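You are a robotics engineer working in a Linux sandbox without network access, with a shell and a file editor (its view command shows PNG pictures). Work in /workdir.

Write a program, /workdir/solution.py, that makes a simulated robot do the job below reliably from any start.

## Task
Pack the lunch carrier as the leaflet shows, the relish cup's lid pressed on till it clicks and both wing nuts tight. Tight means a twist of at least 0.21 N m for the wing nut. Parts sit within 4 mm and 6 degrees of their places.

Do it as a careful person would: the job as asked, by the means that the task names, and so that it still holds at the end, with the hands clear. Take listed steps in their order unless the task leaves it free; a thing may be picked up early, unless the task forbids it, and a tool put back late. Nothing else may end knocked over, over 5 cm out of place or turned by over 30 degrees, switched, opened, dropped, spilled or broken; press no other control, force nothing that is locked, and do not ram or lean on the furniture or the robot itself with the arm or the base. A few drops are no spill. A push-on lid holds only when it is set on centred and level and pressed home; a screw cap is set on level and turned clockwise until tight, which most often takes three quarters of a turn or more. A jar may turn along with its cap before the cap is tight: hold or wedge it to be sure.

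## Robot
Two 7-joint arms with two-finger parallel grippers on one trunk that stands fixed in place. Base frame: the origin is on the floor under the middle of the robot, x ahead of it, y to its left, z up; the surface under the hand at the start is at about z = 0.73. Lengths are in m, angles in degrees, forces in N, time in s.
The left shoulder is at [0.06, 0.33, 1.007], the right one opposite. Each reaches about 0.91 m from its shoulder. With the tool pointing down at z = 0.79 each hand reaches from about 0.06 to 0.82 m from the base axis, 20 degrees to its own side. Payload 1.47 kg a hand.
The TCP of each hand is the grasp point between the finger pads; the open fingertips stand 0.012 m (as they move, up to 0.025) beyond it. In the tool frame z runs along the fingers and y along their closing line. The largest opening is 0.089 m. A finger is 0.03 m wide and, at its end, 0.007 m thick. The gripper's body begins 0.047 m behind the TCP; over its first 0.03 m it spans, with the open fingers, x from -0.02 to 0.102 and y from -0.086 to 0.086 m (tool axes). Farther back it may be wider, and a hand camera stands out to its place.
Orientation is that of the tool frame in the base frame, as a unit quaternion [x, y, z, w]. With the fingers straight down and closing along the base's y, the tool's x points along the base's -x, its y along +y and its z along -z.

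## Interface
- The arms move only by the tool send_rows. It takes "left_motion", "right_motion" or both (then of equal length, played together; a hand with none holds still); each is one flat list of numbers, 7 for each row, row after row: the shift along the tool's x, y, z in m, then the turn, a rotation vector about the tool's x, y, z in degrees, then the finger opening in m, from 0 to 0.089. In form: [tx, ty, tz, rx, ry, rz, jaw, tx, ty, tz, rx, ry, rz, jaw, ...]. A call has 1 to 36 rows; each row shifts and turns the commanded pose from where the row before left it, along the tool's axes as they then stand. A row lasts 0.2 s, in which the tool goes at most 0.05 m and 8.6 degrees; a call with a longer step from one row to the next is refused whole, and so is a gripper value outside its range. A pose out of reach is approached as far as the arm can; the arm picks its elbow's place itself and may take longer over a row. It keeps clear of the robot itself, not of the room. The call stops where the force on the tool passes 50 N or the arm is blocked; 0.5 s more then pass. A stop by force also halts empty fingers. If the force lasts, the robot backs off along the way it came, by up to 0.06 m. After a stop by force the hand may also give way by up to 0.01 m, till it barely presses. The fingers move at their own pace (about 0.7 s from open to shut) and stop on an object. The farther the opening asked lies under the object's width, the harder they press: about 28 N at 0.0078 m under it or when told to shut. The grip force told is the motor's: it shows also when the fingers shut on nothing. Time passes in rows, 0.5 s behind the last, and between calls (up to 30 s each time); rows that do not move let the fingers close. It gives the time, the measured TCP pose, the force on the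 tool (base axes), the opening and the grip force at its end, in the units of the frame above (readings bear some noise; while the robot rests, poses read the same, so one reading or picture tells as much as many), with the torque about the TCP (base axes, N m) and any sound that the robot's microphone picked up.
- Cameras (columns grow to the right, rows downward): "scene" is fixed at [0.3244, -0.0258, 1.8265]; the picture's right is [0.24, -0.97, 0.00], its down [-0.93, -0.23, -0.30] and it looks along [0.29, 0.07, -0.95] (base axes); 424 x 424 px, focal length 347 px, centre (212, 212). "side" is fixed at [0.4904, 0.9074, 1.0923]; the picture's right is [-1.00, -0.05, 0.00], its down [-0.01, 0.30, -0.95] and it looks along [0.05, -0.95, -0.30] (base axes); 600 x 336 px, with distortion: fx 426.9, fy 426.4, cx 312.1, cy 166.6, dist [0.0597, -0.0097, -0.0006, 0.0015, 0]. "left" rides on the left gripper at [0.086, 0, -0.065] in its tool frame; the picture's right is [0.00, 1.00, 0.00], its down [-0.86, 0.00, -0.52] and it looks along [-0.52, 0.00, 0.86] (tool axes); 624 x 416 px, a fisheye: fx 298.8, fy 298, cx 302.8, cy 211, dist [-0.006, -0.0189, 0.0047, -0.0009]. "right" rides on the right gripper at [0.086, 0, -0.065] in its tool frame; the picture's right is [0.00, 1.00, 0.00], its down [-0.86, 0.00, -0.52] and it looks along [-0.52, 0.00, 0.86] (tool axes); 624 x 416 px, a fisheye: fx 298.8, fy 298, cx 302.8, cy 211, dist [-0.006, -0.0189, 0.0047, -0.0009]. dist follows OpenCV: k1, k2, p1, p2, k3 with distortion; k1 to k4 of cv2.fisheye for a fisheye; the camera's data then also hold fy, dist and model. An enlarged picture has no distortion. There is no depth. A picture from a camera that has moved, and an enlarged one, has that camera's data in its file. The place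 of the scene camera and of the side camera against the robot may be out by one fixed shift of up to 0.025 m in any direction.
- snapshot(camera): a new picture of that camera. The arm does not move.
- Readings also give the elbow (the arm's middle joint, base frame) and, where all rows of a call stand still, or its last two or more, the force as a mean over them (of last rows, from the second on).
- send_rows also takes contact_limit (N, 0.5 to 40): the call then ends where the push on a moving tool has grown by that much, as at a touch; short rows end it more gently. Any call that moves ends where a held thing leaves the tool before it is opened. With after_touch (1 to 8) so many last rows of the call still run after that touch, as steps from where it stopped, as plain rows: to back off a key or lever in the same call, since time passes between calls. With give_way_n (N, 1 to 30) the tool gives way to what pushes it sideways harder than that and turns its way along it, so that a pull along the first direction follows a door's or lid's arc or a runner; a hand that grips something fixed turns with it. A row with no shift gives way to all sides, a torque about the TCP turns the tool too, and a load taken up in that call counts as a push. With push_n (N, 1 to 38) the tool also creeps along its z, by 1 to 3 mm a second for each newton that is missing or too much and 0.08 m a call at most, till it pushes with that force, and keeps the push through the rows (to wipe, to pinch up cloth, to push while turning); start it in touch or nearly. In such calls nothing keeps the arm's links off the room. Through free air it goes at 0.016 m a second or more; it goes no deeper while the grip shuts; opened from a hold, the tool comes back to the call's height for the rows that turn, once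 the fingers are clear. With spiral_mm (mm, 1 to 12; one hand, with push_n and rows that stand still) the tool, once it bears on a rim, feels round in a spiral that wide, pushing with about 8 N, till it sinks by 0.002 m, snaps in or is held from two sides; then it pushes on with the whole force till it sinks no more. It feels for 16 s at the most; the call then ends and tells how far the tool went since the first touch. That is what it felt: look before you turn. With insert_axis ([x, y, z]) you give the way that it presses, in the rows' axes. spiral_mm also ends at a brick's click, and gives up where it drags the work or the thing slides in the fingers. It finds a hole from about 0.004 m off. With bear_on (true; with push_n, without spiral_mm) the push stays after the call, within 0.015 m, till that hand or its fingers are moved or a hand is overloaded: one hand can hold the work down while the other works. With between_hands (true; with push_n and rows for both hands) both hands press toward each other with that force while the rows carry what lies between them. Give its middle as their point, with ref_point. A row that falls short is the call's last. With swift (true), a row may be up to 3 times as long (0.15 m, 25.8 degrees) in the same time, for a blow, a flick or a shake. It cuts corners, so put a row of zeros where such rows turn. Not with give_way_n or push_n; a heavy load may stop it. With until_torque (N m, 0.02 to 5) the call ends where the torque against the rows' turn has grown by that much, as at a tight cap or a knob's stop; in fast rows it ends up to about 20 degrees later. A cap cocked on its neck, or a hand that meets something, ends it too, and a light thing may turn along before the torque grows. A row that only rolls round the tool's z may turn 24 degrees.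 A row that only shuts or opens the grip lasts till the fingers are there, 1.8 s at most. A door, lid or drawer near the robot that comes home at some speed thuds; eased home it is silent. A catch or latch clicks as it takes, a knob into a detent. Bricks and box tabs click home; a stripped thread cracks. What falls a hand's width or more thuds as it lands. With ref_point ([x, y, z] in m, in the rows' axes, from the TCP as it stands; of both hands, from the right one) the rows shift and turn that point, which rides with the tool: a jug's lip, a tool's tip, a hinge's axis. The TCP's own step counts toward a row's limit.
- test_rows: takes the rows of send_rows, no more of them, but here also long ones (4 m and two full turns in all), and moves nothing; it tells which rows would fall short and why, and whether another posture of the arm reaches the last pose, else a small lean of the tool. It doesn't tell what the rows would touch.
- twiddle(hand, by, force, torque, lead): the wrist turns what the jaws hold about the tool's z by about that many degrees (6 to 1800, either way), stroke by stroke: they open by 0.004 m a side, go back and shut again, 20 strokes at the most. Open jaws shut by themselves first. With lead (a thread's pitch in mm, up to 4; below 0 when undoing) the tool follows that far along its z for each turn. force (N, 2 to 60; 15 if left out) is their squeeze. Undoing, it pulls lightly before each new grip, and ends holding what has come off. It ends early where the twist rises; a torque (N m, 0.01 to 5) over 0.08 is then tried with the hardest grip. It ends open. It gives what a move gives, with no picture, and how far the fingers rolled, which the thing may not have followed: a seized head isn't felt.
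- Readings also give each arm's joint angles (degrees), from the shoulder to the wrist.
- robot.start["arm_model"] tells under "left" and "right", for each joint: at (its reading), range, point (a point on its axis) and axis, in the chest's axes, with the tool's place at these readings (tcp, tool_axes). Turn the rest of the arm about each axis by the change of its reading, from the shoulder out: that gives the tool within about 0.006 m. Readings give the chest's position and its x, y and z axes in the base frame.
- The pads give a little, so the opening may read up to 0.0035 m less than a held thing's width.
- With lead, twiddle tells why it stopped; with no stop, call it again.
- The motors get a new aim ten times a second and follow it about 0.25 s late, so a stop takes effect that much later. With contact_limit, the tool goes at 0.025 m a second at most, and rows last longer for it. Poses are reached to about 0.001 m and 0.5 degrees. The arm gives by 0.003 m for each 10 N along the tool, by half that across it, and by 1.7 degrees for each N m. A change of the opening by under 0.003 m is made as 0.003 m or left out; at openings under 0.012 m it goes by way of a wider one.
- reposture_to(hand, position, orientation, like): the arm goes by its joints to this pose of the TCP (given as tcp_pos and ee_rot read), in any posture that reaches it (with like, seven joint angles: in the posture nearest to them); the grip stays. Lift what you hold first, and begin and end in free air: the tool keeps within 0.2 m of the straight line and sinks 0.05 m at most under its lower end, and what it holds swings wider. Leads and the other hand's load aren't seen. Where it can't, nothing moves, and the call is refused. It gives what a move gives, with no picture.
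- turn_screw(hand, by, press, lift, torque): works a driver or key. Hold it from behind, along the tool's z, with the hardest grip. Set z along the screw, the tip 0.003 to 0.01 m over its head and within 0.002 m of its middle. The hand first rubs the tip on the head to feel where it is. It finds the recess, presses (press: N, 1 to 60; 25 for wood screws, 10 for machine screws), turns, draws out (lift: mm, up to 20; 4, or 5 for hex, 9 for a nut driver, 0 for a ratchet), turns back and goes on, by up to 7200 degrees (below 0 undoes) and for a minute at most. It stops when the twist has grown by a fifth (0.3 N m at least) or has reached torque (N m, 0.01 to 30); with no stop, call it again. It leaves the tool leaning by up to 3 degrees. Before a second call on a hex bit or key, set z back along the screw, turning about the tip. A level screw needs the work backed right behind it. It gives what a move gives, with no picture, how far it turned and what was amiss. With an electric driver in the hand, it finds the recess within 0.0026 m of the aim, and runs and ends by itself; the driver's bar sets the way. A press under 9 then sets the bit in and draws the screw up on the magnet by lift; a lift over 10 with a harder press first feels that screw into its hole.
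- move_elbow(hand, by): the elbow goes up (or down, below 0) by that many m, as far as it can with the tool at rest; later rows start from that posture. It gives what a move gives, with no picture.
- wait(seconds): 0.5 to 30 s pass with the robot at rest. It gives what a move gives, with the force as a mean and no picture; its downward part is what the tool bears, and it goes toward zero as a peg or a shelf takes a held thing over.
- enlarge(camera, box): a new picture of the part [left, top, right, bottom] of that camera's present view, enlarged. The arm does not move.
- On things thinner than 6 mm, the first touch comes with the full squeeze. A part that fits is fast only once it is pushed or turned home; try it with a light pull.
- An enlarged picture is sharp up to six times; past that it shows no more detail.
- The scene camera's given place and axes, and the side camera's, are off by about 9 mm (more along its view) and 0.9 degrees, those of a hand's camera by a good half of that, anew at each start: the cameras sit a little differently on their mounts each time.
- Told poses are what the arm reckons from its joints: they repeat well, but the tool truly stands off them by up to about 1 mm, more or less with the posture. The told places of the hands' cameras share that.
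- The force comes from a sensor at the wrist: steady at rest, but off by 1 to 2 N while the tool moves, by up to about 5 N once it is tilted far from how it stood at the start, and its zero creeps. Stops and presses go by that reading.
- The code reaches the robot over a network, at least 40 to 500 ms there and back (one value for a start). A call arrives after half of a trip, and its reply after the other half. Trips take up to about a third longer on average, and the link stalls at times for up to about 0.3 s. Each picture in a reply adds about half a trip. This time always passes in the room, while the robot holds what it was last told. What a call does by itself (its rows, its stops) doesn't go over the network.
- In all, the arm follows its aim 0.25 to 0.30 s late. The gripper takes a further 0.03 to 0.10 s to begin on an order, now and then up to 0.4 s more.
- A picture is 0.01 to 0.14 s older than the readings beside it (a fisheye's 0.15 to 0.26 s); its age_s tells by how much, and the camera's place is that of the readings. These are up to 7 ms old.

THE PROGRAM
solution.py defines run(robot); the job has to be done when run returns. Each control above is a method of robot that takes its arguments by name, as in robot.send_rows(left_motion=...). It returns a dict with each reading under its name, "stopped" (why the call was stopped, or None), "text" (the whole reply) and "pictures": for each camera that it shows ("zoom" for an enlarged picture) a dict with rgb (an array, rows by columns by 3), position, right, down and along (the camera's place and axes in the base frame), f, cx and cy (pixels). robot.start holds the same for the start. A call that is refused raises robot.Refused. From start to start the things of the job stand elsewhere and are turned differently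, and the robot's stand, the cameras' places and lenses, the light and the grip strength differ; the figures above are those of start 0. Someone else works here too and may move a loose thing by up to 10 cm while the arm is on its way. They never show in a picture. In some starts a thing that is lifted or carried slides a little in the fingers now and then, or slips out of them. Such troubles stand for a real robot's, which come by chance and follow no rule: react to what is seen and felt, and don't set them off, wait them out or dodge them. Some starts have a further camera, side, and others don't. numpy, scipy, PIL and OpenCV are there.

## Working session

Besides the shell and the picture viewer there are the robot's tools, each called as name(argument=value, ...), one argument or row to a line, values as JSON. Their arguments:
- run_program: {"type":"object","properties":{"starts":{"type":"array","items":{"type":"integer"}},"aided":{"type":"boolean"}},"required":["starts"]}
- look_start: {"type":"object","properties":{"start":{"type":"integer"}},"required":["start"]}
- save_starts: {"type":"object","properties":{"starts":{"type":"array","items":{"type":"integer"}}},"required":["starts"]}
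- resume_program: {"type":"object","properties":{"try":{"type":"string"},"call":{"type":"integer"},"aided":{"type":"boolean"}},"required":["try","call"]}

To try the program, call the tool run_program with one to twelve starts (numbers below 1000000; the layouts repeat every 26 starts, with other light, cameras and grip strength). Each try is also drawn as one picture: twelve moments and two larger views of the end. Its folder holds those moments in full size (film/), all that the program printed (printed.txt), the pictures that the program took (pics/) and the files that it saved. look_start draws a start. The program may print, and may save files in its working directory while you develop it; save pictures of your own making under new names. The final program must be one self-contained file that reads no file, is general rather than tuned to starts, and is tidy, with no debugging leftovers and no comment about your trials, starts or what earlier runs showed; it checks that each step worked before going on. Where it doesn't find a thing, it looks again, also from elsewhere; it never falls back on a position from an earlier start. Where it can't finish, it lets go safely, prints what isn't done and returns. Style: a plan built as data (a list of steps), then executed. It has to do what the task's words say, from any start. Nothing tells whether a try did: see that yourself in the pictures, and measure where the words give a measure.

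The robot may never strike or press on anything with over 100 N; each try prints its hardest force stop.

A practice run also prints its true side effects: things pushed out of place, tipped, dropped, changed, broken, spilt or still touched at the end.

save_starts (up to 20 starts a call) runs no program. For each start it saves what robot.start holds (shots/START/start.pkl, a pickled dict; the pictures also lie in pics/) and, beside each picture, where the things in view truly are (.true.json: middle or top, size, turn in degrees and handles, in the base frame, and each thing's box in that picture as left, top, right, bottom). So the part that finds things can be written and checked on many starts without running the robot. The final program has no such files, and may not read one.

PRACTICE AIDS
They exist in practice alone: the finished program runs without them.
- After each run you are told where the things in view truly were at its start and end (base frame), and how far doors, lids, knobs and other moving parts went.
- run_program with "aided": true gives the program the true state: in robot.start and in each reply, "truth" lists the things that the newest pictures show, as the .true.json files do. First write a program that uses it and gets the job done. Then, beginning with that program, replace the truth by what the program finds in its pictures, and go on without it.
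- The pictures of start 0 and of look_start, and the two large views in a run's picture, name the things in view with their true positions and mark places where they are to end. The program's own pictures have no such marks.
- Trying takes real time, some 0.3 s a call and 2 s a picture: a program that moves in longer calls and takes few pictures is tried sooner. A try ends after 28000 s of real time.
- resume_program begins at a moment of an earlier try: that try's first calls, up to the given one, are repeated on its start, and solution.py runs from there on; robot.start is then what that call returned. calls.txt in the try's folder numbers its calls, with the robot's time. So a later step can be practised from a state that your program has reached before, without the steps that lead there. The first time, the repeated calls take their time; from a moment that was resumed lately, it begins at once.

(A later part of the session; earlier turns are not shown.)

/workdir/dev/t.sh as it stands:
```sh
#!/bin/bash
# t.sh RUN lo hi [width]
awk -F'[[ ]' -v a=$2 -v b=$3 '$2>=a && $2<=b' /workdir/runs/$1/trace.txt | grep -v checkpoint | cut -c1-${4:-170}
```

```bash
cd /workdir && dev/t.sh 037_start121 440 960 190
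```

```text
[440 861s] feel True tool [ 797.7 -270.   765.6] y1.7 t173.4 F [ 0.  -0.4 -0.1]
[441 863s] feel False tool [ 797.6 -269.8  762.8] y1.7 t173.4 F [-0.7 -0.3  0.4]
[442 865s] closed r [ 798.1 -270.1  763.7] y1.7 t173.4 lag [ 0.6  0.3 -0.8] F [-0.8 -0.7  1.9] M [ 0.01 -0.07  0.01] jaw 31.6 19.2
[445 868s] hold vs plan [-0.  -0.4  0.6 -0.6  0.4  0.2] q0.85 jaw 31.6 19.6
[449 886s] feel True load [614.7  28.5 989.5] y177.9 t0.1 F [ 0.   1.4 -0.7]
[450 887s] feel True load [614.3  28.4 979.5] y177.9 t0.0 F [-0.1  1.3 -0.9]
[453 890s] rod [614.5  58.7 929.9] was [615.1  58.6 929.6] elev 51 q0.47
[454 894s] feel True load [629.5  58.6 959.6] y178.0 t0.1 F [ 0.1  1.5 -1.1]
[455 896s] feel True load [629.6  58.4 949.8] y177.9 t0.0 F [ 0.   1.6 -1. ]
[457 897s] rod [614.5  58.8 929.9] was [615.1  58.6 929.6] elev 51 q0.52
[457 897s] frame [540.4  61.6 729.6] y178.0 t0.0 miss 0.05
[460 901s] hold vs plan [ 0.1 -0.5  0.5 -0.6  0.3 -0.5] q0.84 jaw 31.6 19.5
[462 906s] lined [-0.2  0.1  0. ] asked [0. 0. 0.]
[463 909s] feel False load [614.4  59.  924.7] y177.9 t0.1 F [ 0.   1.6 -0.3]
[467 914s] sight first wing nut [614.7  59.  924.7] y176.5 t0.5 q0.77
[467 914s] #### spin the first wing nut down
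[474 934s] sight first wing nut [614.9  58.3 924.7] y176.2 t0.4 q0.85
[477 940s] lined [ 0.7 -0.2  1. ] asked [0. 0. 0.]
[478 942s] feel True tool [615.4  58.1 960.8] y-3.3 t179.8 F [0.6 0.7 0.1]
[480 948s] rolled 163 True l [614.9  58.6 960.3] y-166.2 t179.7 lag [-0.   0.4 -1.1] F [-3.7  0.7 -0.3] M [-0.06  0.11  0.02] jaw 4.1 25.4
[486 957s] sight first wing nut [616.4  59.  924.3] y13.5 t0.4 q0.85
[488 961s] lined [0.3 0.8 1.3] asked [0. 0. 0.]
[489 964s] feel True tool [616.7  59.6 959.5] y14.0 t179.8 F [ 0.7  0.7 -0.2]
[491 970s] rolled 180 True l [616.1  59.6 959.2] y-165.8 t179.7 lag [ 0.1  0.7 -0.3] F [-3.1  0.7 -0.6] M [-0.1   0.04  0.03] jaw 4.1 25.8
[497 980s] sight first wing nut [616.9  59.7 923.6] y-166.4 t0.4 q0.84
[499 984s] lined [0.1 0.5 0.9] asked [0. 0. 0.]
[500 986s] feel True tool [617.4  60.1 958.9] y13.7 t179.9 F [ 0.3  0.4 -0.6]
[502 992s] rolled 180 True l [616.8  60.1 958.7] y-165.7 t179.7 lag [ 0.1  0.4 -0.5] F [-3.6  0.4 -0.3] M [0.01 0.1  0.05] jaw 4.1 25.9
[508 1002s] sight first wing nut [617.7  60.5 923. ] y13.9 t0.4 q0.84
[510 1006s] lined [0.7 0.1 1. ] asked [0. 0. 0.]
[511 1008s] feel True tool [618.2  60.7 957.9] y14.2 t179.8 F [-0.2  0.5 -0.3]
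[513 1015s] rolled 180 True l [617.6  61.3 957.6] y-165.8 t179.7 lag [-0.1  0.8 -0. ] F [-3.   0.9 -0.1] M [-0.06  0.08  0.02] jaw 4.1 25.8
[519 1024s] sight first wing nut [618.3  61.5 922.2] y-165.9 t0.4 q0.86
[521 1028s] lined [0.4 0.6 0.9] asked [0. 0. 0.]
[522 1030s] feel True tool [619.1  62.2 957.4] y14.4 t179.6 F [-0.3  0.9 -0.1]
[524 1037s] rolled 180 True l [617.8  61.8 956.9] y-165.3 t179.9 lag [ 0.4  0.4 -0.1] F [-2.3  0.  -0.4] M [-0.11  0.07  0.03] jaw 4.1 25.6
[530 1046s] sight first wing nut [619.4  62.2 922.3] y14.6 t0.4 q0.84
[533 1051s] lined [-0.1  0.4  0.7] asked [0. 0. 0.]
[534 1054s] feel True tool [619.4  62.7 958. ] y15.1 t179.7 F [ 0.6  0.6 -0.4]
[536 1060s] rolled 180 True l [619.   62.9 957. ] y-165.0 t179.6 lag [ 0.3  0.7 -0.1] F [-2.7  1.3 -0.7] M [-0.07  0.17  0.02] jaw 4.1 25.5
[542 1069s] sight first wing nut [620.5  63.  921.7] y-165.2 t0.4 q0.84
[544 1074s] lined [0.2 0.8 0.8] asked [0. 0. 0.]
[545 1076s] feel True tool [621.   63.7 956.8] y15.0 t179.7 F [ 0.4  0.6 -0.2]
[547 1082s] rolled 180 True l [619.9  63.5 956.4] y-165.0 t179.8 lag [ 0.4  0.6 -0.2] F [-2.4  1.2 -0.2] M [-0.04  0.    0.01] jaw 4.1 25.8
[553 1091s] sight first wing nut [621.7  63.8 920.9] y14.7 t0.3 q0.84
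[556 1097s] lined [0.3 0.5 0.3] asked [0. 0. 0.]
[557 1099s] feel True tool [622.2  64.3 955.7] y15.1 t179.8 F [0.5 0.5 0. ]
[559 1105s] rolled 180 True l [621.3  64.4 955.6] y-165.2 t179.7 lag [ 0.2  0.6 -0.2] F [-3.2  0.2 -0.3] M [-0.03  0.12  0.03] jaw 4.1 25.6
[565 1114s] sight first wing nut [621.8  64.6 920.8] y-165.4 t0.4 q0.84
[568 1120s] lined [0.4 0.4 1. ] asked [0. 0. 0.]
[569 1123s] feel True tool [622.7  64.9 956. ] y15.0 t179.5 F [0.  0.5 0.1]
[571 1129s] rolled 180 True l [621.2  65.  955.7] y-165.1 t179.6 lag [ 0.5  0.6 -0.4] F [-3.8  0.5  0. ] M [-0.01  0.09  0.03] jaw 4.1 26.2
[577 1139s] sight first wing nut [623.1  65.3 920.1] y14.3 t0.5 q0.85
[579 1143s] lined [0.  0.4 0.8] asked [0. 0. 0.]
[580 1146s] feel True tool [623.2  65.7 954.7] y14.3 t179.7 F [ 0.4  1.  -0.2]
[582 1152s] rolled 179 True l [622.9  65.8 954.6] y-164.7 t179.6 lag [0.  0.6 0.1] F [-2.5  1.7 -0.4] M [-0.04  0.12  0.02] jaw 4.1 26.0
[588 1161s] sight first wing nut [623.6  65.8 919.6] y-165.1 t0.5 q0.85
[594 1172s] lined [-0.2 -0.4  0.1] asked [-0.3 -0.6 -0.9]
[595 1174s] feel True tool [623.7  65.6 954.1] y15.0 t179.8 F [ 0.4  1.1 -0.1]
[597 1180s] rolled 180 True l [623.5  65.8 953.8] y-165.4 t179.8 lag [-0.4  0.6 -0.5] F [-1.6 -0.8 -0.2] M [-0.08  0.04 -0.01] jaw 4.1 25.6
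[603 1189s] sight first wing nut [624.1  66.  919. ] y14.5 t0.7 q0.83
[609 1200s] lined [ 0.5 -0.2  0.6] asked [-0.  -0.8 -0.6]
[610 1202s] feel True tool [624.6  65.9 952.9] y14.5 t179.8 F [ 0.2  0.9 -0.3]
[612 1208s] rolled 180 True l [623.7  65.8 953.1] y-165.3 t179.9 lag [ 0.2  0.7 -0.1] F [-1.5 -0.6 -0.3] M [-0.1   0.09  0.06] jaw 4.1 26.2
[618 1217s] sight first wing nut [624.6  65.9 918.6] y-165.6 t0.5 q0.85
[623 1226s] lined [-0.5 -0.1  0.6] asked [-0.3 -0.7 -0.3]
[624 1228s] feel True tool [624.3  65.5 953.9] y14.5 t179.8 F [ 0.   0.5 -0.4]
[626 1234s] stop: stopped in row 10 (left hand): the torque grew by the amount asked; the commanded pose is now the measured one
[626 1234s] rolled 180 False l [624.5  65.7 953.7] y-74.0 t179.8 lag [0. 0. 0.] F [ 0.4  0.3 -0.4] M [-0.03  0.08 -0.08] jaw 4.1 25.8
[632 1245s] follow pan lid [551.3  66.8 887.3] y-139.9 t5.3 q0.59 frame [551.3  67.6 729.6] y178.0 t0.0
[633 1245s] follow handle [551.9  67.9 884.4] y-1.2 t0.6 q0.78 frame [551.3  67.1 729.6] y178.7 t0.0
[633 1245s] #### set the second wing nut on the other rod
[633 1245s] == second wing nut right grip [-4.  19.8 17.5] y90.0 t82.7 at [ 686.8 -333.3  735.1] y132.5 t95.0
[639 1264s] sight second wing nut [ 686.  -331.6  743.4] y133.3 t90.3 q0.86
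[639 1264s] == second wing nut right grip [-4.3 20.1 20. ] y-90.0 t90.0 at [ 686.  -331.6  743.4] y133.3 t90.3
[642 1272s] sight second wing nut [ 685.1 -332.4  743.1] y133.4 t90.4 q0.84
[644 1277s] feel False tool [ 698.7 -318.2  763.4] y43.0 t174.4 F [-1.  -1.   2.8]
[645 1279s] feel False tool [ 698.5 -318.2  763.4] y43.1 t174.4 F [-1.  -1.   2.3]
[646 1280s] closed r [ 699.1 -318.2  763.9] y43.1 t174.4 lag [ 0.4  0.5 -0.5] F [-0.8 -0.6  1.6] M [ 0.09 -0.07  0.03] jaw 32.1 22.4
[649 1284s] hold vs plan [ 0.1 -0.7 -0.1 -0.7  0.2  0.1] q0.86 jaw 32.1 21.3
[652 1300s] feel True load [447.8  98.  962.6] y28.8 t0.3 F [-0.3 -0.6  0.9]
[653 1302s] feel True load [447.8  97.9 952.2] y28.9 t0.4 F [-0.4 -0.3  1.2]
[655 1303s] rod [477.2  69.1 929.1] was [477.4  68.8 929.6] elev 47 q0.54
[656 1307s] feel True load [477.7  67.7 963.1] y28.8 t0.4 F [-0.4 -1.1  0.8]
[657 1309s] feel True load [477.6  67.6 952.3] y29.0 t0.4 F [-0.4 -0.8  1.1]
[659 1310s] rod [476.8  69.  929.3] was [477.4  68.8 929.6] elev 60 q0.89
[659 1310s] frame [550.8  67.4 729.5] y178.6 t0.0 miss 0.12
[662 1314s] hold vs plan [ 0.1 -0.6  0.1 -0.5 -0.3  0.2] q0.87 jaw 32.1 21.9
[681 1346s] lined [ 0.2  0.7 -0.2] asked [-0.1  0.9 -2.7]
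[682 1349s] feel False load [477.2  69.7 928.3] y28.4 t0.2 F [-0.7 -0.9  1.2]
[685 1352s] hold vs plan [ 0.  -0.5  0.3 -0.4 -0.3 -0. ] q0.86 jaw 32.1 21.9
[687 1356s] lined [-0.4 -0.2 -0. ] asked [0. 0. 0.]
[688 1359s] feel True load [476.4  69.1 924.3] y28.9 t0.4 F [-0.9 -1.   4. ]
[692 1365s] sight second wing nut [477.1  69.1 923.9] y28.8 t0.5 q0.87
[692 1365s] #### spin the second wing nut down
[698 1381s] sight second wing nut [476.9  69.3 924.8] y28.4 t0.2 q0.83
[703 1390s] lined [-0.5  0.4 -0.4] asked [ 1.   0.2 -0.2]
[704 1392s] feel True tool [476.8  69.1 959. ] y28.4 t179.7 F [0.4 0.6 0. ]
[706 1398s] rolled 180 True l [476.1  69.  958.8] y-151.9 t179.9 lag [1.7 0.5 0.3] F [ 0.1  0.7 -0.7] M [-0.08  0.08  0.02] jaw 4.1 26.0
[712 1407s] sight second wing nut [476.9  69.5 924.3] y-152.1 t0.2 q0.83
[716 1415s] lined [-0.6 -0.2  0.2] asked [ 0.7  0.  -0.5]
[717 1417s] feel True tool [476.5  69.2 958.6] y28.0 t179.9 F [ 0.4  0.8 -0.5]
[719 1424s] rolled 180 True l [476.8  69.3 958.4] y-152.0 t179.8 lag [ 0.9  0.1 -0.1] F [ 0.7  0.3 -0.2] M [-0.05  0.09  0.01] jaw 4.1 26.0
[724 1431s] sight second wing nut [476.6  69.5 924.1] y27.7 t0.2 q0.83
[728 1439s] lined [ 0.1 -0.  -0.1] asked [ 1.   0.1 -0.3]
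[729 1441s] feel True tool [476.1  69.9 959. ] y27.4 t179.8 F [ 0.4  0.9 -0.5]
[731 1448s] rolled 180 True l [475.7  68.4 957.7] y-152.3 t179.8 lag [ 2.2 -0.1  0.7] F [-1.   0.7 -3.3] M [-0.2   0.17  0.04] jaw 4.1 26.3
[737 1459s] sight second wing nut [476.2  68.9 923.2] y-152.8 t0.3 q0.83
[741 1467s] lined [-0.2  0.1  0.3] asked [1.4 0.1 0. ]
[742 1469s] feel True tool [476.2  69.1 957.9] y27.2 t179.9 F [ 0.2  0.5 -0.2]
[744 1476s] rolled 180 True l [475.8  68.7 957.7] y-152.8 t179.9 lag [1.7 0.5 0. ] F [ 0.3  0.5 -0.3] M [-0.06  0.07  0.03] jaw 4.1 25.8
[750 1485s] sight second wing nut [475.9  69.1 922.8] y27.0 t0.5 q0.84
[754 1493s] lined [-0.7 -0.2  0.2] asked [ 1.1  0.4 -0.3]
[755 1495s] feel True tool [475.5  69.  957.5] y26.9 t179.7 F [ 0.2  0.9 -0.5]
[757 1501s] rolled 180 True l [475.5  68.9 957.3] y-153.1 t179.9 lag [ 1.6  0.1 -0.2] F [ 0.4  1.1 -0.5] M [-0.13  0.08  0.02] jaw 4.1 26.3
[763 1510s] sight second wing nut [475.8  68.8 922.4] y-153.1 t0.3 q0.85
[768 1519s] lined [-0.3 -0.4  0.7] asked [1.2 0.4 0.2]
[769 1522s] feel True tool [475.4  68.5 957.1] y26.7 t179.9 F [ 0.5  0.7 -0.6]
[771 1528s] rolled 180 True l [475.4  68.4 957. ] y-153.3 t179.9 lag [ 1.7 -0.   0.2] F [ 0.9  0.9 -0.2] M [-0.09  0.13  0.03] jaw 4.1 25.9
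[776 1536s] sight second wing nut [475.9  69.1 921.5] y26.5 t0.2 q0.84
[780 1543s] lined [ 0.   0.2 -0.3] asked [ 1.2  0.7 -0.4]
[781 1546s] feel True tool [475.6  69.1 955.3] y26.6 t179.8 F [ 0.7  0.6 -0.4]
[783 1552s] rolled 180 True l [475.6  69.2 955.7] y-153.4 t180.0 lag [ 1.6  0.1 -0. ] F [ 0.8  1.  -0.1] M [-0.09  0.09 -0.01] jaw 4.1 25.8
[789 1561s] sight second wing nut [475.7  69.1 921.2] y-153.6 t0.2 q0.83
[793 1568s] lined [-0.4 -0.1  0.2] asked [ 1.   0.2 -0.2]
[794 1571s] feel True tool [475.   68.7 955.8] y26.4 t179.9 F [ 0.5  0.8 -0.6]
[796 1577s] rolled 180 True l [475.8  68.9 955.6] y-153.6 t179.9 lag [ 1.   0.1 -0.1] F [ 1.5  1.1 -0.2] M [-0.07  0.11 -0.01] jaw 4.1 26.2
[802 1586s] sight second wing nut [475.5  69.1 920.6] y26.3 t0.2 q0.83
[806 1593s] lined [-0.5  0.   0.5] asked [1.  0.4 0. ]
[807 1596s] feel True tool [474.6  69.2 954.8] y26.4 t179.9 F [ 0.3  0.8 -0.6]
[809 1601s] stop: stopped in row 9 (left hand): the torque grew by the amount asked; the commanded pose is now the measured one
[809 1601s] rolled 180 False l [474.6  69.3 954.7] y-56.9 t179.5 lag [0. 0. 0.] F [ 1.4  1.  -0.3] M [-0.08  0.12 -0.07] jaw 4.1 25.4
[815 1610s] follow pan lid [550.3  66.6 887. ] y-139.4 t0.7 q0.60 frame [550.2  67.4 729.5] y178.6 t0.0
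[816 1610s] follow handle [550.2  67.6 884.7] y-1.6 t0.8 q0.81 frame [549.7  66.8 729.5] y178.2 t0.0
[816 1610s] #### tighten the first wing nut
[816 1610s] pair left [623.7  64.5 952.7] y106.1 t180.0 holder [526.   10.1 912.3] y-6.8 t112.0
[821 1626s] sight first wing nut [623.1  64.6 917.5] y105.2 t0.5 q0.82
[824 1638s] feel True tool [524.8  10.4 918.1] y-6.5 t112.4 F [-0.7  0.1 -0.7]
[826 1642s] feel False tool [524.9  10.1 914.5] y-6.5 t112.4 F [-0.6  0.2 -0.5]
[831 1648s] bearing r [524.8   9.8 914. ] y-6.4 t111.5 lag [ 1.3 -8.8 -3.5] F [-1.9 -0.7 14.9] M [ 0.21 -0.07 -0.09] jaw 0.0 22.3
[832 1648s] sight first wing nut [622.9  64.9 918.1] y105.2 t0.5 q0.83
[836 1656s] lined [-0.2 -0.1  0.4] asked [ 0.3 -0.6 -0.1]
[837 1658s] feel True tool [622.6  65.2 953. ] y105.4 t179.9 F [ 0.7  0.8 -0.7]
[839 1662s] rolled 4 True l [622.8  65.5 953.3] y101.4 t179.8 lag [ 1.2 -0.2 -0.7] F [1.  0.9 1. ] M [-0.04  0.14  0.11] jaw 4.1 25.9
[840 1663s] rolled 4 True l [622.9  65.4 953.3] y97.4 t179.7 lag [ 1.1 -0.2 -0.7] F [1.5 1.2 1.7] M [-0.14  0.13  0.12] jaw 4.1 25.7
[841 1665s] rolled 4 True l [622.9  65.4 953.3] y93.5 t179.7 lag [ 1.1 -0.3 -0.7] F [1.8 0.1 1.6] M [-0.07  0.09  0.12] jaw 4.1 26.1
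[842 1666s] rolled 4 True l [622.9  65.4 953.3] y89.3 t179.8 lag [ 1.1 -0.3 -0.7] F [1.8 0.7 1.7] M [-0.1   0.02  0.14] jaw 4.1 25.2
[843 1668s] rolled 4 True l [623.   65.3 953.3] y85.4 t179.8 lag [ 1.  -0.3 -0.7] F [2.  0.4 2. ] M [-0.05  0.08  0.15] jaw 4.1 25.6
[844 1669s] rolled 4 True l [622.9  65.3 953.3] y81.4 t179.7 lag [ 0.9 -0.5 -0.7] F [1.8 0.2 1.9] M [-0.05  0.06  0.17] jaw 4.1 25.7
[845 1670s] rolled 4 True l [623.   65.2 953.3] y77.5 t179.7 lag [ 0.8 -0.4 -0.7] F [2.  0.7 2.1] M [-0.1   0.1   0.18] jaw 4.1 25.8
[846 1672s] rolled 4 True l [623.   65.2 953.3] y73.7 t179.6 lag [ 0.8 -0.5 -0.7] F [1.7 0.5 2. ] M [-0.1   0.06  0.19] jaw 4.3 25.6
[847 1674s] rolled 4 True l [623.1  65.2 953.2] y69.6 t179.9 lag [ 0.8 -0.4 -0.6] F [1.4 0.5 1.4] M [-0.06  0.09  0.21] jaw 4.3 25.4
[848 1675s] rolled 4 True l [623.1  65.1 953.2] y65.7 t179.8 lag [ 0.7 -0.4 -0.6] F [1.4 0.7 1.8] M [-0.1   0.02  0.24] jaw 4.3 25.9
[849 1676s] rolled 4 True l [623.1  65.1 953.2] y61.7 t179.8 lag [ 0.6 -0.5 -0.6] F [2.  0.9 1.7] M [-0.13  0.12  0.25] jaw 4.3 25.7
[850 1678s] rolled 4 True l [623.1  65.  953.5] y57.7 t179.9 lag [ 0.5 -0.5 -0.9] F [2.  0.4 1.8] M [-0.15  0.15  0.31] jaw 4.3 26.0
[851 1679s] rolled 4 True l [623.1  65.  953.5] y53.8 t179.8 lag [ 0.5 -0.5 -0.9] F [ 2.4  0.  -0.3] M [-0.1   0.1   0.33] jaw 4.3 26.3
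[852 1681s] rolled 4 True l [623.1  64.8 953.5] y49.8 t179.9 lag [ 0.3 -0.4 -0.9] F [1.4 0.8 0.4] M [-0.12  0.07  0.37] jaw 4.3 26.6
[853 1682s] rolled 4 True l [623.2  64.8 953.6] y46.1 t179.8 lag [ 0.3 -0.4 -1. ] F [ 2.   0.1 -0.6] M [-0.14  0.04  0.37] jaw 4.3 26.3
[854 1684s] rolled 4 True l [623.3  64.6 953.6] y41.9 t179.8 lag [ 0.2 -0.2 -1. ] F [ 2.   0.  -0.4] M [-0.17  0.14  0.44] jaw 4.3 25.8
[855 1685s] rolled 4 True l [623.3  64.5 953.6] y38.2 t179.7 lag [ 0.2 -0.1 -1. ] F [2.1 0.2 0.8] M [-0.15  0.17  0.46] jaw 4.3 26.2
[864 1705s] follow pan lid [551.4  66.2 887.1] y-139.7 t6.1 q0.60 frame [551.4  67.1 729.5] y178.2 t0.0
[865 1705s] follow handle [549.8  68.  886.3] y-2.4 t1.1 q0.84 frame [549.3  67.3 729.5] y177.4 t0.0
[865 1705s] #### tighten the second wing nut
[865 1705s] pair left [475.3  70.6 954.9] y-58.1 t180.0 holder [577.9  11.4 917.7] y-62.6 t112.0
[870 1718s] sight second wing nut [475.2  69.5 920.7] y-58.0 t0.4 q0.74
[873 1731s] feel True tool [577.6  11.5 922.9] y-63.4 t112.1 F [ 0.1  0.9 -0.9]
[876 1736s] feel False tool [577.3  11.3 918.5] y-63.6 t112.1 F [0.4 1.  0. ]
[881 1742s] bearing r [577.6  11.2 917.6] y-61.1 t111.3 lag [-8.5 -1.3 -3.2] F [-1.2 -0.6 14.6] M [0.15 0.2  0.13] jaw 0.0 21.8
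[882 1742s] sight second wing nut [475.2  69.4 920.7] y-58.0 t0.4 q0.73
[887 1752s] lined [-0.1  0.3  0.4] asked [ 0.3 -0.8  0.1]
[888 1754s] feel True tool [475.7  69.6 955.2] y-58.0 t179.8 F [ 0.5  0.9 -0.4]
[890 1757s] rolled 4 True l [474.8  69.8 956. ] y-61.7 t179.9 lag [-1.4  0.1 -0.6] F [ 1.   0.  -0.7] M [-0.05  0.08  0.15] jaw 4.1 25.7
[891 1758s] rolled 4 True l [474.8  69.7 956. ] y-65.6 t179.7 lag [-1.3  0.2 -0.6] F [ 1.4  0.5 -0.3] M [-0.08  0.04  0.16] jaw 4.1 25.5
[892 1760s] rolled 4 True l [474.8  69.7 956. ] y-69.4 t179.7 lag [-1.3  0.3 -0.6] F [ 1.6  0.4 -0.6] M [-0.06  0.07  0.17] jaw 4.3 26.1
[893 1761s] rolled 4 True l [474.8  69.8 956. ] y-73.6 t179.8 lag [-1.4  0.4 -0.6] F [ 1.3  0.6 -0.7] M [-0.13  0.05  0.24] jaw 4.3 26.2
[894 1763s] rolled 4 True l [474.7  69.9 956. ] y-77.2 t179.9 lag [-1.5  0.5 -0.6] F [ 1.6  0.4 -0.7] M [-0.09  0.06  0.2 ] jaw 4.3 26.1
[895 1764s] rolled 4 True l [474.8  70.  956. ] y-81.4 t179.7 lag [-1.5  0.5 -0.6] F [ 2.  -0.1 -0.5] M [0.07 0.08 0.22] jaw 4.3 26.3
[896 1766s] rolled 4 True l [474.8  69.9 956. ] y-85.4 t179.9 lag [-1.4  0.6 -0.6] F [-1.3  2.8  0.3] M [-0.17  0.06  0.24] jaw 4.3 26.1
[897 1767s] rolled 4 True l [474.9  70.  956. ] y-89.3 t179.8 lag [-1.4  0.6 -0.6] F [-1.3  3.  -0.4] M [-0.08  0.05  0.24] jaw 4.3 25.9
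[898 1769s] rolled 4 True l [474.9  70.  956. ] y-93.5 t179.8 lag [-1.4  0.7 -0.6] F [-0.9  2.6 -0.3] M [-0.03  0.09  0.26] jaw 4.3 25.4
[899 1770s] rolled 4 True l [474.9  70.  956. ] y-97.3 t179.8 lag [-1.3  0.8 -0.6] F [-0.6  3.2 -0.3] M [-0.11  0.11  0.3 ] jaw 4.3 26.3
[900 1772s] rolled 4 True l [475.   70.1 956. ] y-101.4 t179.8 lag [-1.4  0.8 -0.6] F [-0.9  3.6 -0.1] M [-0.13  0.07  0.31] jaw 4.3 26.3
[901 1773s] rolled 4 True l [475.   70.1 956. ] y-105.2 t179.8 lag [-1.3  0.9 -0.6] F [-0.6  3.5 -0.3] M [-0.17  0.11  0.35] jaw 4.3 26.4
[902 1774s] rolled 4 True l [475.1  70.2 956. ] y-108.9 t179.7 lag [-1.4  0.9 -0.6] F [-0.6  3.1 -0.4] M [-0.07  0.11  0.36] jaw 4.3 25.8
[903 1776s] rolled 4 True l [475.3  70.2 956. ] y-113.0 t179.6 lag [-1.4  0.9 -0.6] F [-0.6  3.4  0. ] M [-0.12  0.12  0.47] jaw 4.3 26.3
[904 1777s] rolled 4 True l [475.7  70.7 956. ] y-116.6 t179.7 lag [-2.   0.8 -0.6] F [-0.5  3.5 -0.3] M [-0.05  0.15  0.5 ] jaw 4.9 26.4
[913 1800s] follow pan lid [551.7  66.4 886.9] y-140.4 t5.5 q0.60 frame [551.7  67.3 729.5] y177.4 t0.0
[914 1800s] follow handle [551.2  68.  884.3] y-3.4 t0.7 q0.81 frame [550.6  67.2 729.5] y176.4 t0.0
[914 1800s] #### tighten the first wing nut
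[914 1800s] pair left [624.4  62.6 952.9] y36.3 t180.0 holder [525.2  11.3 912.3] y-8.6 t112.0
[919 1813s] sight first wing nut [624.   63.4 918. ] y38.5 t0.3 q0.84
[922 1825s] feel True tool [525.7  10.8 917.9] y-8.2 t111.9 F [-0.8  0.2 -0.8]
[924 1829s] feel False tool [525.5  10.8 915.5] y-8.2 t111.9 F [-0.6  0.2 -0.3]
[928 1834s] bearing r [525.5  10.8 915.1] y-8.1 t111.2 lag [ 0.6 -7.7 -1.3] F [-1.1 -1.  13.6] M [ 0.23 -0.06 -0.11] jaw 0.0 22.5
[929 1834s] sight first wing nut [624.   63.4 917.9] y38.6 t0.3 q0.82
[934 1843s] lined [-0.   0.6  0.5] asked [ 0.3 -1.2 -0.5]
[935 1845s] feel True tool [623.8  63.8 952.1] y38.8 t179.8 F [ 0.6  0.5 -0.4]
[937 1848s] rolled 4 True l [623.8  63.4 953.2] y35.7 t179.8 lag [ 0.3 -1.4 -1.2] F [0.8 0.2 1.9] M [-0.09  0.06  0.51] jaw 4.9 25.5
[938 1850s] rolled 4 True l [623.9  63.3 953.2] y31.7 t179.9 lag [ 0.2 -1.2 -1.2] F [1.3 0.2 2.1] M [-0.14  0.07  0.61] jaw 4.9 26.4
[947 1869s] follow pan lid [551.   66.8 886.8] y-141.6 t0.5 q0.58 frame [551.   67.6 729.5] y176.4 t0.0
[948 1869s] follow handle [551.2  68.3 884.4] y-3.6 t0.8 q0.80 frame [550.6  67.5 729.5] y176.3 t0.0
[950 1878s] >>> The carrier is packed and both wing nuts are tight.
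[950 1878s]  real time 3566 cpu 94
```

```bash
cd /workdir && cat dev/tq.py; for r in runs/037_start1{20,21,22,24,25,26,27,31} runs/035*; do echo $r; awk '/####/{s=$0} /rolled/{ if (s ~ /spin the first/) a+=($5=="True"?$4:0); if (s ~ /spin the second/) b+=($5=="True"?$4:0) } END{print "first",a,"second",b}' $r/trace.txt; grep 'sight first wing' $r/trace.txt | tail -1;  grep 'sight second wing' $r/trace.txt | tail -1; done; cat runs/037_start121/calls.txt | tail -5
```

```text
import sys,re,glob
for run in sys.argv[1:]:
    print('=====',run)
    cur=None; out=[]
    for l in open(f'runs/{run}/trace.txt'):
        if '####' in l:
            if out: print(cur,' '.join(out))
            cur=l.split('####')[1].strip()[:28]; out=[]; n=0
        m=re.search(r'rolled (\d+) (\w+) .* M \[(.*?)\]',l)
        if m:
            tz=float(m.group(3).split()[2])
            if int(m.group(1))<=4: out.append(f'{tz*100:.0f}')
            else: out.append('T' if m.group(2)=='True' else 'F')
        m=re.search(r'sight (\w+) wing nut \[(.*?)\]',l)
        if m and ('tight' in cur): out.append('z'+m.group(2).split()[2])
        m=re.search(r'sight handle \[(.*?)\]',l)
        if m and float(m.group(1).split()[2])>800: out.append('z'+m.group(1).split()[2])
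    if out: print(cur,' '.join(out))
runs/037_start120
first 2126 second 1980
[953 1566s] sight first wing nut [ 591.5 -100.4  919.3] y144.9 t0.7 q0.85
[895 1474s] sight second wing nut [595.5  47.6 918.9] y144.9 t0.4 q0.80
runs/037_start121
first 2142 second 1440
[929 1834s] sight first wing nut [624.   63.4 917.9] y38.6 t0.3 q0.82
[882 1742s] sight second wing nut [475.2  69.4 920.7] y-58.0 t0.4 q0.73
runs/037_start122
first 2155 second 1800
[1008 1498s] sight first wing nut [490.  -17.1 920.3] y77.4 t0.7 q0.75
[910 1370s] sight second wing nut [624.4  41.7 920. ] y86.2 t1.8 q0.75
runs/037_start124
first 2105 second 1980
[1066 1742s] sight first wing nut [ 594.6 -101.6  918.5] y123.2 t0.8 q0.80
[1000 1636s] sight second wing nut [587.3  45.3 917.6] y161.1 t1.7 q0.79
runs/037_start125
first 2160 second 1980
[1004 1723s] sight first wing nut [592.6  81.3 919.1] y-41.1 t0.8 q0.80
[960 1646s] sight second wing nut [568.  -63.7 920.2] y170.1 t0.1 q0.83
runs/037_start126
first 2128 second 1980
[954 1567s] sight first wing nut [543.5 -53.  920.8] y148.7 t1.0 q0.80
[902 1484s] sight second wing nut [516.   91.9 918.7] y70.3 t0.2 q0.83
runs/037_start127
first 2140 second 1774
[1088 1953s] sight first wing nut [485.6 102.2 917.4] y71.9 t0.6 q0.73
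[1047 1881s] sight second wing nut [631.7 128.  918.9] y-159.6 t0.5 q0.79
runs/037_start131
first 2160 second 1980
[931 1722s] sight first wing nut [550.1  57.2 919.3] y158.8 t0.1 q0.81
[872 1614s] sight second wing nut [589.6 198.9 918.9] y129.7 t1.9 q0.78
runs/035_start118
first 2126 second 2121
[1029 1725s] sight first wing nut [608.9 -72.8 919.1] y165.2 t0.5 q0.81
[987 1650s] sight second wing nut [461.9 -65.4 920. ] y34.3 t0.3 q0.76
runs/035_start119
first 2099 second 1980
[961 1826s] sight first wing nut [626.2  -1.3 918.5] y132.2 t1.2 q0.76
[913 1736s] sight second wing nut [598.3 145.7 919.2] y101.0 t1.3 q0.83
946 1869.0 s wait
947 1869.6 s snapshot
948 1870.7 s enlarge
949 1876.2 s send_rows
950 1877.6 s send_rows
```

```bash
cd /workdir && cat runs/037_start130/printed.txt | cut -c1-200; grep -n '####' runs/037_start130/trace.txt | cut -c1-100 | tail -32
```

```text
[273 454s] Could not set the lid on the relish cup: the left arm was stopped: stopped in row 4 (left hand): the held thing left the tool; the commanded pose is now the measured one.
[401 651s] Could not set the pan lid on the red pan: the left arm was stopped: stopped in row 16 (left hand): the held thing left the tool; the commanded pose is now the measured one.
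[801 1285s] Could not set the second wing nut on the other rod: the second wing nut does not sit as it should.
[847 1372s] Could not set the second wing nut on the other rod: the left hand met something beside the rod.
[851 1377s] Could not look over the table and find the frame: the left arm was stopped: stopped in row 9 (left hand): the held thing left the tool; the commanded pose is now the measured one.
[892 1445s] Could not set the second wing nut on the other rod: the left hand met something beside the rod.
[898 1458s] Could not set the second wing nut on the other rod: the left arm was stopped: stopped in row 36 (left hand): the held thing left the tool; the commanded pose is now the measured one.
[937 1520s] Could not set the second wing nut on the other rod: the second wing nut is not in the fingers as it was.
[1006 1624s] Could not set the second wing nut on the other rod: a rod is not where it was.
[1057 1710s] Could not set the second wing nut on the other rod: the left arm was stopped: stopped in row 5 (left hand): the held thing left the tool; the commanded pose is now the measured one.
[1097 1778s] Could not set the second wing nut on the other rod: the left arm was stopped: stopped in row 22 (left hand): the held thing left the tool; the commanded pose is now the measured one.
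[1118 1811s] Not done: set the second wing nut on the other rod; spin the second wing nut down; tighten the first wing nut; tighten the second wing nut.
7:[31 59s] #### thread the blue pan on the rods
28:[78 136s] #### thread the yellow pan on the rods
49:[125 219s] #### thread the green pan on the rods
70:[178 302s] #### thread the red pan on the rods
91:[222 369s] #### set the relish cup in the red pan
106:[261 429s] #### set the lid on the relish cup
116:[273 454s] #### look over the table and find the frame
123:[293 489s] #### set the lid on the relish cup
138:[332 551s] #### press the relish cup's lid home
146:[357 589s] #### centre the relish cup in the red pan
159:[382 619s] #### set the pan lid on the red pan
171:[401 651s] #### look over the table and find the frame
178:[418 677s] #### set the pan lid on the red pan
193:[461 738s] #### thread the handle on the rods
214:[513 812s] #### set the first wing nut on a rod
239:[575 919s] #### spin the first wing nut down
296:[754 1204s] #### set the second wing nut on the other rod
318:[801 1285s] #### look over the table and find the frame
322:[825 1322s] #### set the second wing nut on the other rod
334:[847 1372s] #### look over the table and find the frame
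339:[851 1377s] #### look over the table and find the frame
344:[870 1400s] #### set the second wing nut on the other rod
356:[892 1445s] #### set the second wing nut on the other rod
362:[898 1458s] #### look over the table and find the frame
367:[918 1486s] #### set the second wing nut on the other rod
378:[937 1520s] #### look over the table and find the frame
388:[966 1561s] #### set the second wing nut on the other rod
404:[1006 1624s] #### look over the table and find the frame
412:[1037 1664s] #### set the second wing nut on the other rod
424:[1057 1710s] #### look over the table and find the frame
429:[1079 1739s] #### set the second wing nut on the other rod
441:[1097 1778s] #### look over the table and find the frame
```

```bash
cd /workdir && dev/t.sh 037_start130 745 852 190; grep -E '^(79[0-9]|80[01]|83[0-9]|84[0-7]) ' runs/037_start130/log.txt | cut -c1-260
```

```text
[745 1193s] feel True tool [ 581.6 -104.2  953.7] y64.8 t179.8 F [-0.7  0.5  0.7]
[747 1197s] stop: stopped in row 9 (right hand): the torque grew by the amount asked; the commanded pose is now the measured one
[747 1197s] rolled 180 False r [ 581.6 -104.1  954.7] y-15.1 t179.8 lag [0. 0. 0.] F [-0.2  0.8  1.3] M [-0.08 -0.11 -0.06] jaw 4.1 26.5
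[753 1204s] follow pan lid [589.  -31.5 887.9] y-20.3 t2.2 q0.57 frame [586.7 -31.6 730.4] y83.6 t0.0
[754 1204s] follow handle [587.9 -30.5 884.5] y85.4 t0.3 q0.72 frame [587.5 -30.3 730.4] y85.1 t0.0
[754 1204s] #### set the second wing nut on the other rod
[754 1204s] == second wing nut right grip [-4.2 20.  20. ] y-90.0 t90.0 at [ 700.8 -321.6  745.3] y-32.6 t89.6
[759 1215s] sight second wing nut [ 701.7 -321.1  745.2] y-32.1 t89.8 q0.82
[759 1215s] == second wing nut right grip [-5.8 17.8 20. ] y-90.0 t90.0 at [ 701.7 -321.1  745.2] y-32.1 t89.8
[764 1222s] sight second wing nut [ 701.5 -321.   744.7] y-31.6 t90.2 q0.74
[766 1225s] feel True tool [ 692.3 -337.2  765.3] y58.1 t179.1 F [-1.   0.5  0.9]
[767 1228s] feel False tool [ 693.2 -337.7  762.4] y58.1 t179.2 F [-0.8  0.2  0.9]
[768 1229s] closed r [ 692.6 -337.7  763.3] y58.5 t179.2 lag [-0.3 -0.5 -0.9] F [-1.1 -0.5  2.8] M [-0.16 -0.19  0.03] jaw 31.4 21.7
[771 1232s] hold vs plan [ 0.  -0.1  0.7 -0.4 -0.3  1.4] q0.81 jaw 31.4 22.1
[775 1251s] feel True load [560.4  27.3 962.9] y40.6 t0.5 F [-2.1  0.1 -2.2]
[776 1252s] feel True load [560.1  27.4 952.7] y40.6 t0.5 F [-2.3  0.  -2.4]
[779 1255s] rod [593.8  43.8 930.2] was [593.9  43.4 930.4] elev -19 q0.68
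[780 1260s] feel True load [619.5  72.9 978.1] y40.5 t0.5 F [-2.1  0.2 -2.3]
[781 1261s] feel True load [619.9  72.7 967.9] y40.5 t0.5 F [-2.   0.  -1.8]
[784 1263s] rod [594.3  44.4 930.2] was [593.9  43.4 930.4] elev -13 q0.80
[784 1263s] frame [588.1 -30.2 730.5] y84.8 t0.0 miss 0.04
[788 1267s] hold vs plan [-0.2  0.3  0.8 -0.5  0.1 -2.4] q0.80 jaw 31.1 21.5
[795 1277s] lined [-0.1 -0.1  0.5] asked [ 3.7  0.6 -2. ]
[796 1280s] feel False load [594.8  42.8 927.2] y39.6 t0.4 F [-2.4  0.1 -2. ]
[801 1285s] sight second wing nut [590.3  45.2 925.5] y3.3 t0.4 q0.74
[801 1285s] >>> Could not set the second wing nut on the other rod: the second wing nut does not sit as it should.
[801 1285s] #### look over the table and find the frame
[809 1308s] survey l (0.62, 0.29)  known 10
[815 1317s] survey r (0.62, 0.29)  known 10
[825 1322s] #### set the second wing nut on the other rod
[825 1322s] == second wing nut left grip [-0. -0. 29.] y-90.0 t180.0 at [590.1  45.7 924.9] y3.7 t0.5
[832 1346s] sight second wing nut [590.8  45.7 924.2] y3.5 t0.8 q0.84
[832 1346s] == second wing nut left grip [-2.  10.4 29.5] y-90.0 t170.4 at [590.8  45.7 924.2] y3.5 t0.8
[836 1352s] sight second wing nut [590.7  46.6 924.3] y3.5 t0.9 q0.82
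[838 1356s] feel True tool [587.5  57.1 955.7] y-86.4 t170.0 F [ 0.3  0.3 -0.2]
[839 1358s] feel True tool [588.6  57.6 949.7] y-86.4 t169.8 F [ 0.   0.3 -0.5]
[840 1360s] closed l [588.6  57.6 949.5] y-86.3 t169.7 lag [-0.2 -0.8 -0.8] F [ 2.6  0.8 -0.4] M [-0.11  0.    0.03] jaw 32.6 27.3
[844 1365s] hold vs plan [ 0.   1.3  3.7  8.5 -1.3  2.6] q0.80 jaw 32.6 26.8
[847 1372s] feel False load [584.4  44.4 985.6] y10.0 t0.2 F [  0.3   1.4 -10.3]
[847 1372s] >>> Could not set the second wing nut on the other rod: the left hand met something beside the rod.
[847 1372s] #### look over the table and find the frame
[850 1375s] feel True load [584.  44. 989.] y9.9 t0.4 F [  0.2   0.4 -15.7]
[851 1377s] stop: stopped in row 9 (left hand): the held thing left the tool; the commanded pose is now the measured one
[851 1377s] >>> Could not look over the table and find the frame: the left arm was stopped: stopped in row 9 (left hand): the held thing left the tool; the commanded pose is now the measured
[851 1377s] #### look over the table and find the frame
790 1271.0 wait r rows0 {'seconds': 0.5} tcp=[0.576, 0.0514, 0.9562] ee_=[0.181, 0.687, -0.177, 0.681] for=[-2.7, -0.2, -2.5] wri=[-0.17, -0.26, 0.25] ope=0.0311 gra=20.7 joi=[66.6, 41.2, -10.3, 93.4, -86.0, 83.6, -45.8] 
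791 1272.1 wait r rows0 {'seconds': 0.5} tcp=[0.576, 0.0514, 0.9563] ee_=[0.182, 0.687, -0.177, 0.681] for=[-2.7, -0.3, -2.2] wri=[-0.16, -0.24, 0.27] ope=0.0311 gra=20.7 joi=[66.6, 41.2, -10.3, 93.4, -86.0, 83.6, -45.8] 
792 1273.5 send_rows r rows4 {} tcp=[0.578, 0.0527, 0.955] ee_=[0.182, 0.687, -0.177, 0.681] for=[-1.9, 0.0, -2.2] wri=[-0.14, -0.21, 0.17] ope=0.0311 gra=21.1 joi=[66.4, 41.8, -10.3, 92.7, -86.0, 83.5, -45.9] 
793 1274.7 wait r rows0 {'seconds': 0.5} tcp=[0.5779, 0.0527, 0.9548] ee_=[0.181, 0.687, -0.177, 0.681] for=[-2.3, -0.2, -2.4] wri=[-0.17, -0.25, 0.22] ope=0.0311 gra=21.4 joi=[66.4, 41.8, -10.3, 92.7, -86.0, 83.5, -45.9] 
794 1276.2 send_rows r rows4 {} tcp=[0.5795, 0.0524, 0.9545] ee_=[0.186, 0.684, -0.179, 0.683] for=[-2.2, 0.1, -2.2] wri=[-0.16, -0.22, 0.18] ope=0.0311 gra=21.1 joi=[66.4, 42.5, -10.4, 91.9, -85.8, 84.0, -45.7] 
795 1277.3 wait r rows0 {'seconds': 0.5} tcp=[0.5795, 0.0524, 0.9546] ee_=[0.186, 0.684, -0.179, 0.683] for=[-2.1, -0.1, -2.1] wri=[-0.16, -0.21, 0.2] ope=0.0311 gra=21.1 joi=[66.4, 42.4, -10.4, 91.9, -85.8, 84.0, -45.7] 
796 1279.8 send_rows r rows11 {'contact_limit': 3} tcp=[0.5795, 0.0518, 0.9464] ee_=[0.186, 0.683, -0.179, 0.683] for=[-2.4, 0.1, -2.0] wri=[-0.16, -0.2, 0.2] ope=0.0337 gra=0.0 joi=[66.3, 43.4, -10.3, 91.7, -85.8, 84.0, -44.9] stopped in row 9 (right hand): t
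797 1280.9 send_rows r rows1 {} tcp=[0.5794, 0.052, 0.9462] ee_=[0.185, 0.684, -0.18, 0.682] for=[-2.3, 0.3, -2.1] wri=[-0.16, -0.23, 0.17] ope=0.0422 gra=0.0 joi=[66.3, 43.4, -10.3, 91.7, -85.7, 83.9, -45.1] 
798 1282.4 send_rows r rows4 {} tcp=[0.5792, 0.0523, 0.9863] ee_=[0.185, 0.684, -0.18, 0.682] for=[-2.0, 0.3, -2.2] wri=[-0.18, -0.25, 0.13] ope=0.0422 gra=0.1 joi=[66.5, 39.0, -10.5, 92.5, -86.0, 84.1, -48.7] 
799 1283.5 wait r rows0 {'seconds': 0.5} tcp=[0.5793, 0.0524, 0.986] ee_=[0.185, 0.684, -0.179, 0.682] for=[-2.2, 0.0, -2.2] wri=[-0.17, -0.25, 0.19] ope=0.0422 gra=0.0 joi=[66.5, 39.1, -10.5, 92.4, -86.0, 84.2, -48.7] 
800 1284.6 wait r rows0 {'seconds': 0.5} tcp=[0.5793, 0.0524, 0.986] ee_=[0.185, 0.684, -0.179, 0.682] for=[-2.2, 0.0, -2.3] wri=[-0.18, -0.27, 0.19] ope=0.0422 gra=0.1 joi=[66.5, 39.1, -10.5, 92.4, -86.0, 84.2, -48.7] 
830 1344.6 send_rows l rows1 {} tcp=[0.5903, 0.0457, 1.045] ee_=[0.731, -0.682, 0.003, 0.002] for=[0.2, 0.7, -0.1] wri=[-0.09, 0.02, 0.02] ope=0.0422 gra=0.0 joi=[42.9, 27.4, -21.6, 69.2, 10.1, 84.8, -63.4] 
831 1345.7 wait l rows0 {'seconds': 0.5} tcp=[0.5903, 0.0457, 1.045] ee_=[0.731, -0.682, 0.003, 0.002] for=[0.2, 0.6, 0.0] wri=[-0.07, 0.03, 0.02] ope=0.0422 gra=0.2 joi=[42.9, 27.4, -21.6, 69.2, 10.1, 84.8, -63.4] 
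833 1350.1 send_rows l rows3 {} tcp=[0.5883, 0.0564, 1.0175] ee_=[0.729, -0.679, 0.088, 0.009] for=[0.2, 0.5, -0.6] wri=[-0.07, 0.01, 0.0] ope=0.0422 gra=0.0 joi=[44.4, 16.6, -21.5, 91.4, 11.3, 64.1, -65.9] 
834 1351.2 send_rows l rows2 {} tcp=[0.5888, 0.0561, 0.9839] ee_=[0.729, -0.679, 0.089, 0.008] for=[0.1, 0.4, -0.2] wri=[-0.04, 0.02, 0.01] ope=0.0422 gra=0.1 joi=[44.1, 17.6, -20.8, 95.6, 12.0, 59.0, -66.7] 
835 1352.3 wait l rows0 {'seconds': 0.5} tcp=[0.5887, 0.0562, 0.9841] ee_=[0.729, -0.679, 0.089, 0.008] for=[0.1, 0.3, -0.1] wri=[-0.04, 0.02, 0.01] ope=0.0422 gra=0.1 joi=[44.1, 17.5, -20.8, 95.6, 11.9, 59.0, -66.6] 
837 1353.6 send_rows l rows1 {} tcp=[0.5885, 0.0569, 0.9841] ee_=[0.729, -0.679, 0.089, 0.008] for=[-0.1, 0.4, -0.1] wri=[-0.05, -0.01, 0.0] ope=0.0422 gra=0.2 joi=[44.1, 17.4, -20.8, 95.8, 11.9, 59.0, -66.7] 
838 1355.8 send_rows l rows7 {'contact_limit': 5} tcp=[0.5881, 0.0566, 0.9562] ee_=[0.729, -0.679, 0.087, 0.008] for=[0.3, 0.3, -0.2] wri=[-0.04, 0.04, 0.01] ope=0.0422 gra=0.0 joi=[43.7, 18.5, -20.2, 98.8, 12.6, 54.9, -67.4] 
839 1358.5 send_rows l rows10 {'contact_limit': 3} tcp=[0.5892, 0.0571, 0.9502] ee_=[0.729, -0.679, 0.089, 0.008] for=[0.0, 0.3, -0.5] wri=[-0.05, -0.02, 0.02] ope=0.0422 gra=0.1 joi=[43.6, 19.0, -20.0, 99.2, 12.9, 54.1, -67.6] 
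840 1360.1 send_rows l rows1 {} tcp=[0.5892, 0.0571, 0.95] ee_=[0.729, -0.678, 0.09, 0.008] for=[2.6, 0.8, -0.4] wri=[-0.11, 0.0, 0.03] ope=0.0326 gra=27.3 joi=[43.6, 18.9, -20.0, 99.4, 12.8, 53.8, -67.5] 
841 1362.4 send_rows l rows4 {} tcp=[0.5888, 0.0572, 0.9751] ee_=[0.731, -0.677, 0.086, 0.004] for=[-1.0, -0.1, -12.2] wri=[0.0, 0.05, 0.0] ope=0.0326 gra=27.1 joi=[43.6, 17.8, -20.1, 96.6, 11.3, 57.8, -66.0] 
842 1363.5 wait l rows0 {'seconds': 0.5} tcp=[0.5896, 0.0574, 0.9752] ee_=[0.731, -0.677, 0.086, 0.005] for=[-0.2, -0.5, -12.1] wri=[0.03, 0.16, -0.01] ope=0.0326 gra=26.6 joi=[43.5, 17.9, -20.1, 96.4, 11.4, 57.9, -66.1] 
843 1364.7 wait l rows0 {'seconds': 0.5} tcp=[0.5896, 0.0574, 0.9752] ee_=[0.731, -0.677, 0.086, 0.005] for=[-0.3, -0.6, -12.1] wri=[0.03, 0.13, -0.01] ope=0.0326 gra=26.8 joi=[43.5, 17.9, -20.1, 96.4, 11.4, 57.9, -66.1] 
845 1367.7 send_rows l rows4 {} tcp=[0.5917, 0.0541, 1.0179] ee_=[0.748, -0.648, 0.13, 0.061] for=[0.5, -0.3, -16.0] wri=[0.04, 0.12, -0.02] ope=0.0318 gra=27.0 joi=[40.4, 14.9, -19.0, 94.6, 18.4, 60.4, -67.0] 
846 1369.3 send_rows l rows1 {} tcp=[0.5925, 0.0558, 1.0181] ee_=[0.748, -0.648, 0.129, 0.059] for=[-0.1, 0.3, -16.0] wri=[0.12, 0.02, 0.0] ope=0.0318 gra=26.6 joi=[40.3, 14.9, -19.1, 94.5, 18.4, 60.5, -67.0] 
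847 1371.6 send_rows l rows9 {'contact_limit': 6} tcp=[0.5819, 0.0565, 1.0101] ee_=[0.748, -0.647, 0.131, 0.061] for=[0.3, 1.4, -10.3] wri=[-0.01, 0.1, 0.0] ope=0.0318 gra=26.5 joi=[40.8, 12.9, -18.7, 98.5, 18.1, 58.1, -66.9] stopped in row 5 (left hand): the 
```

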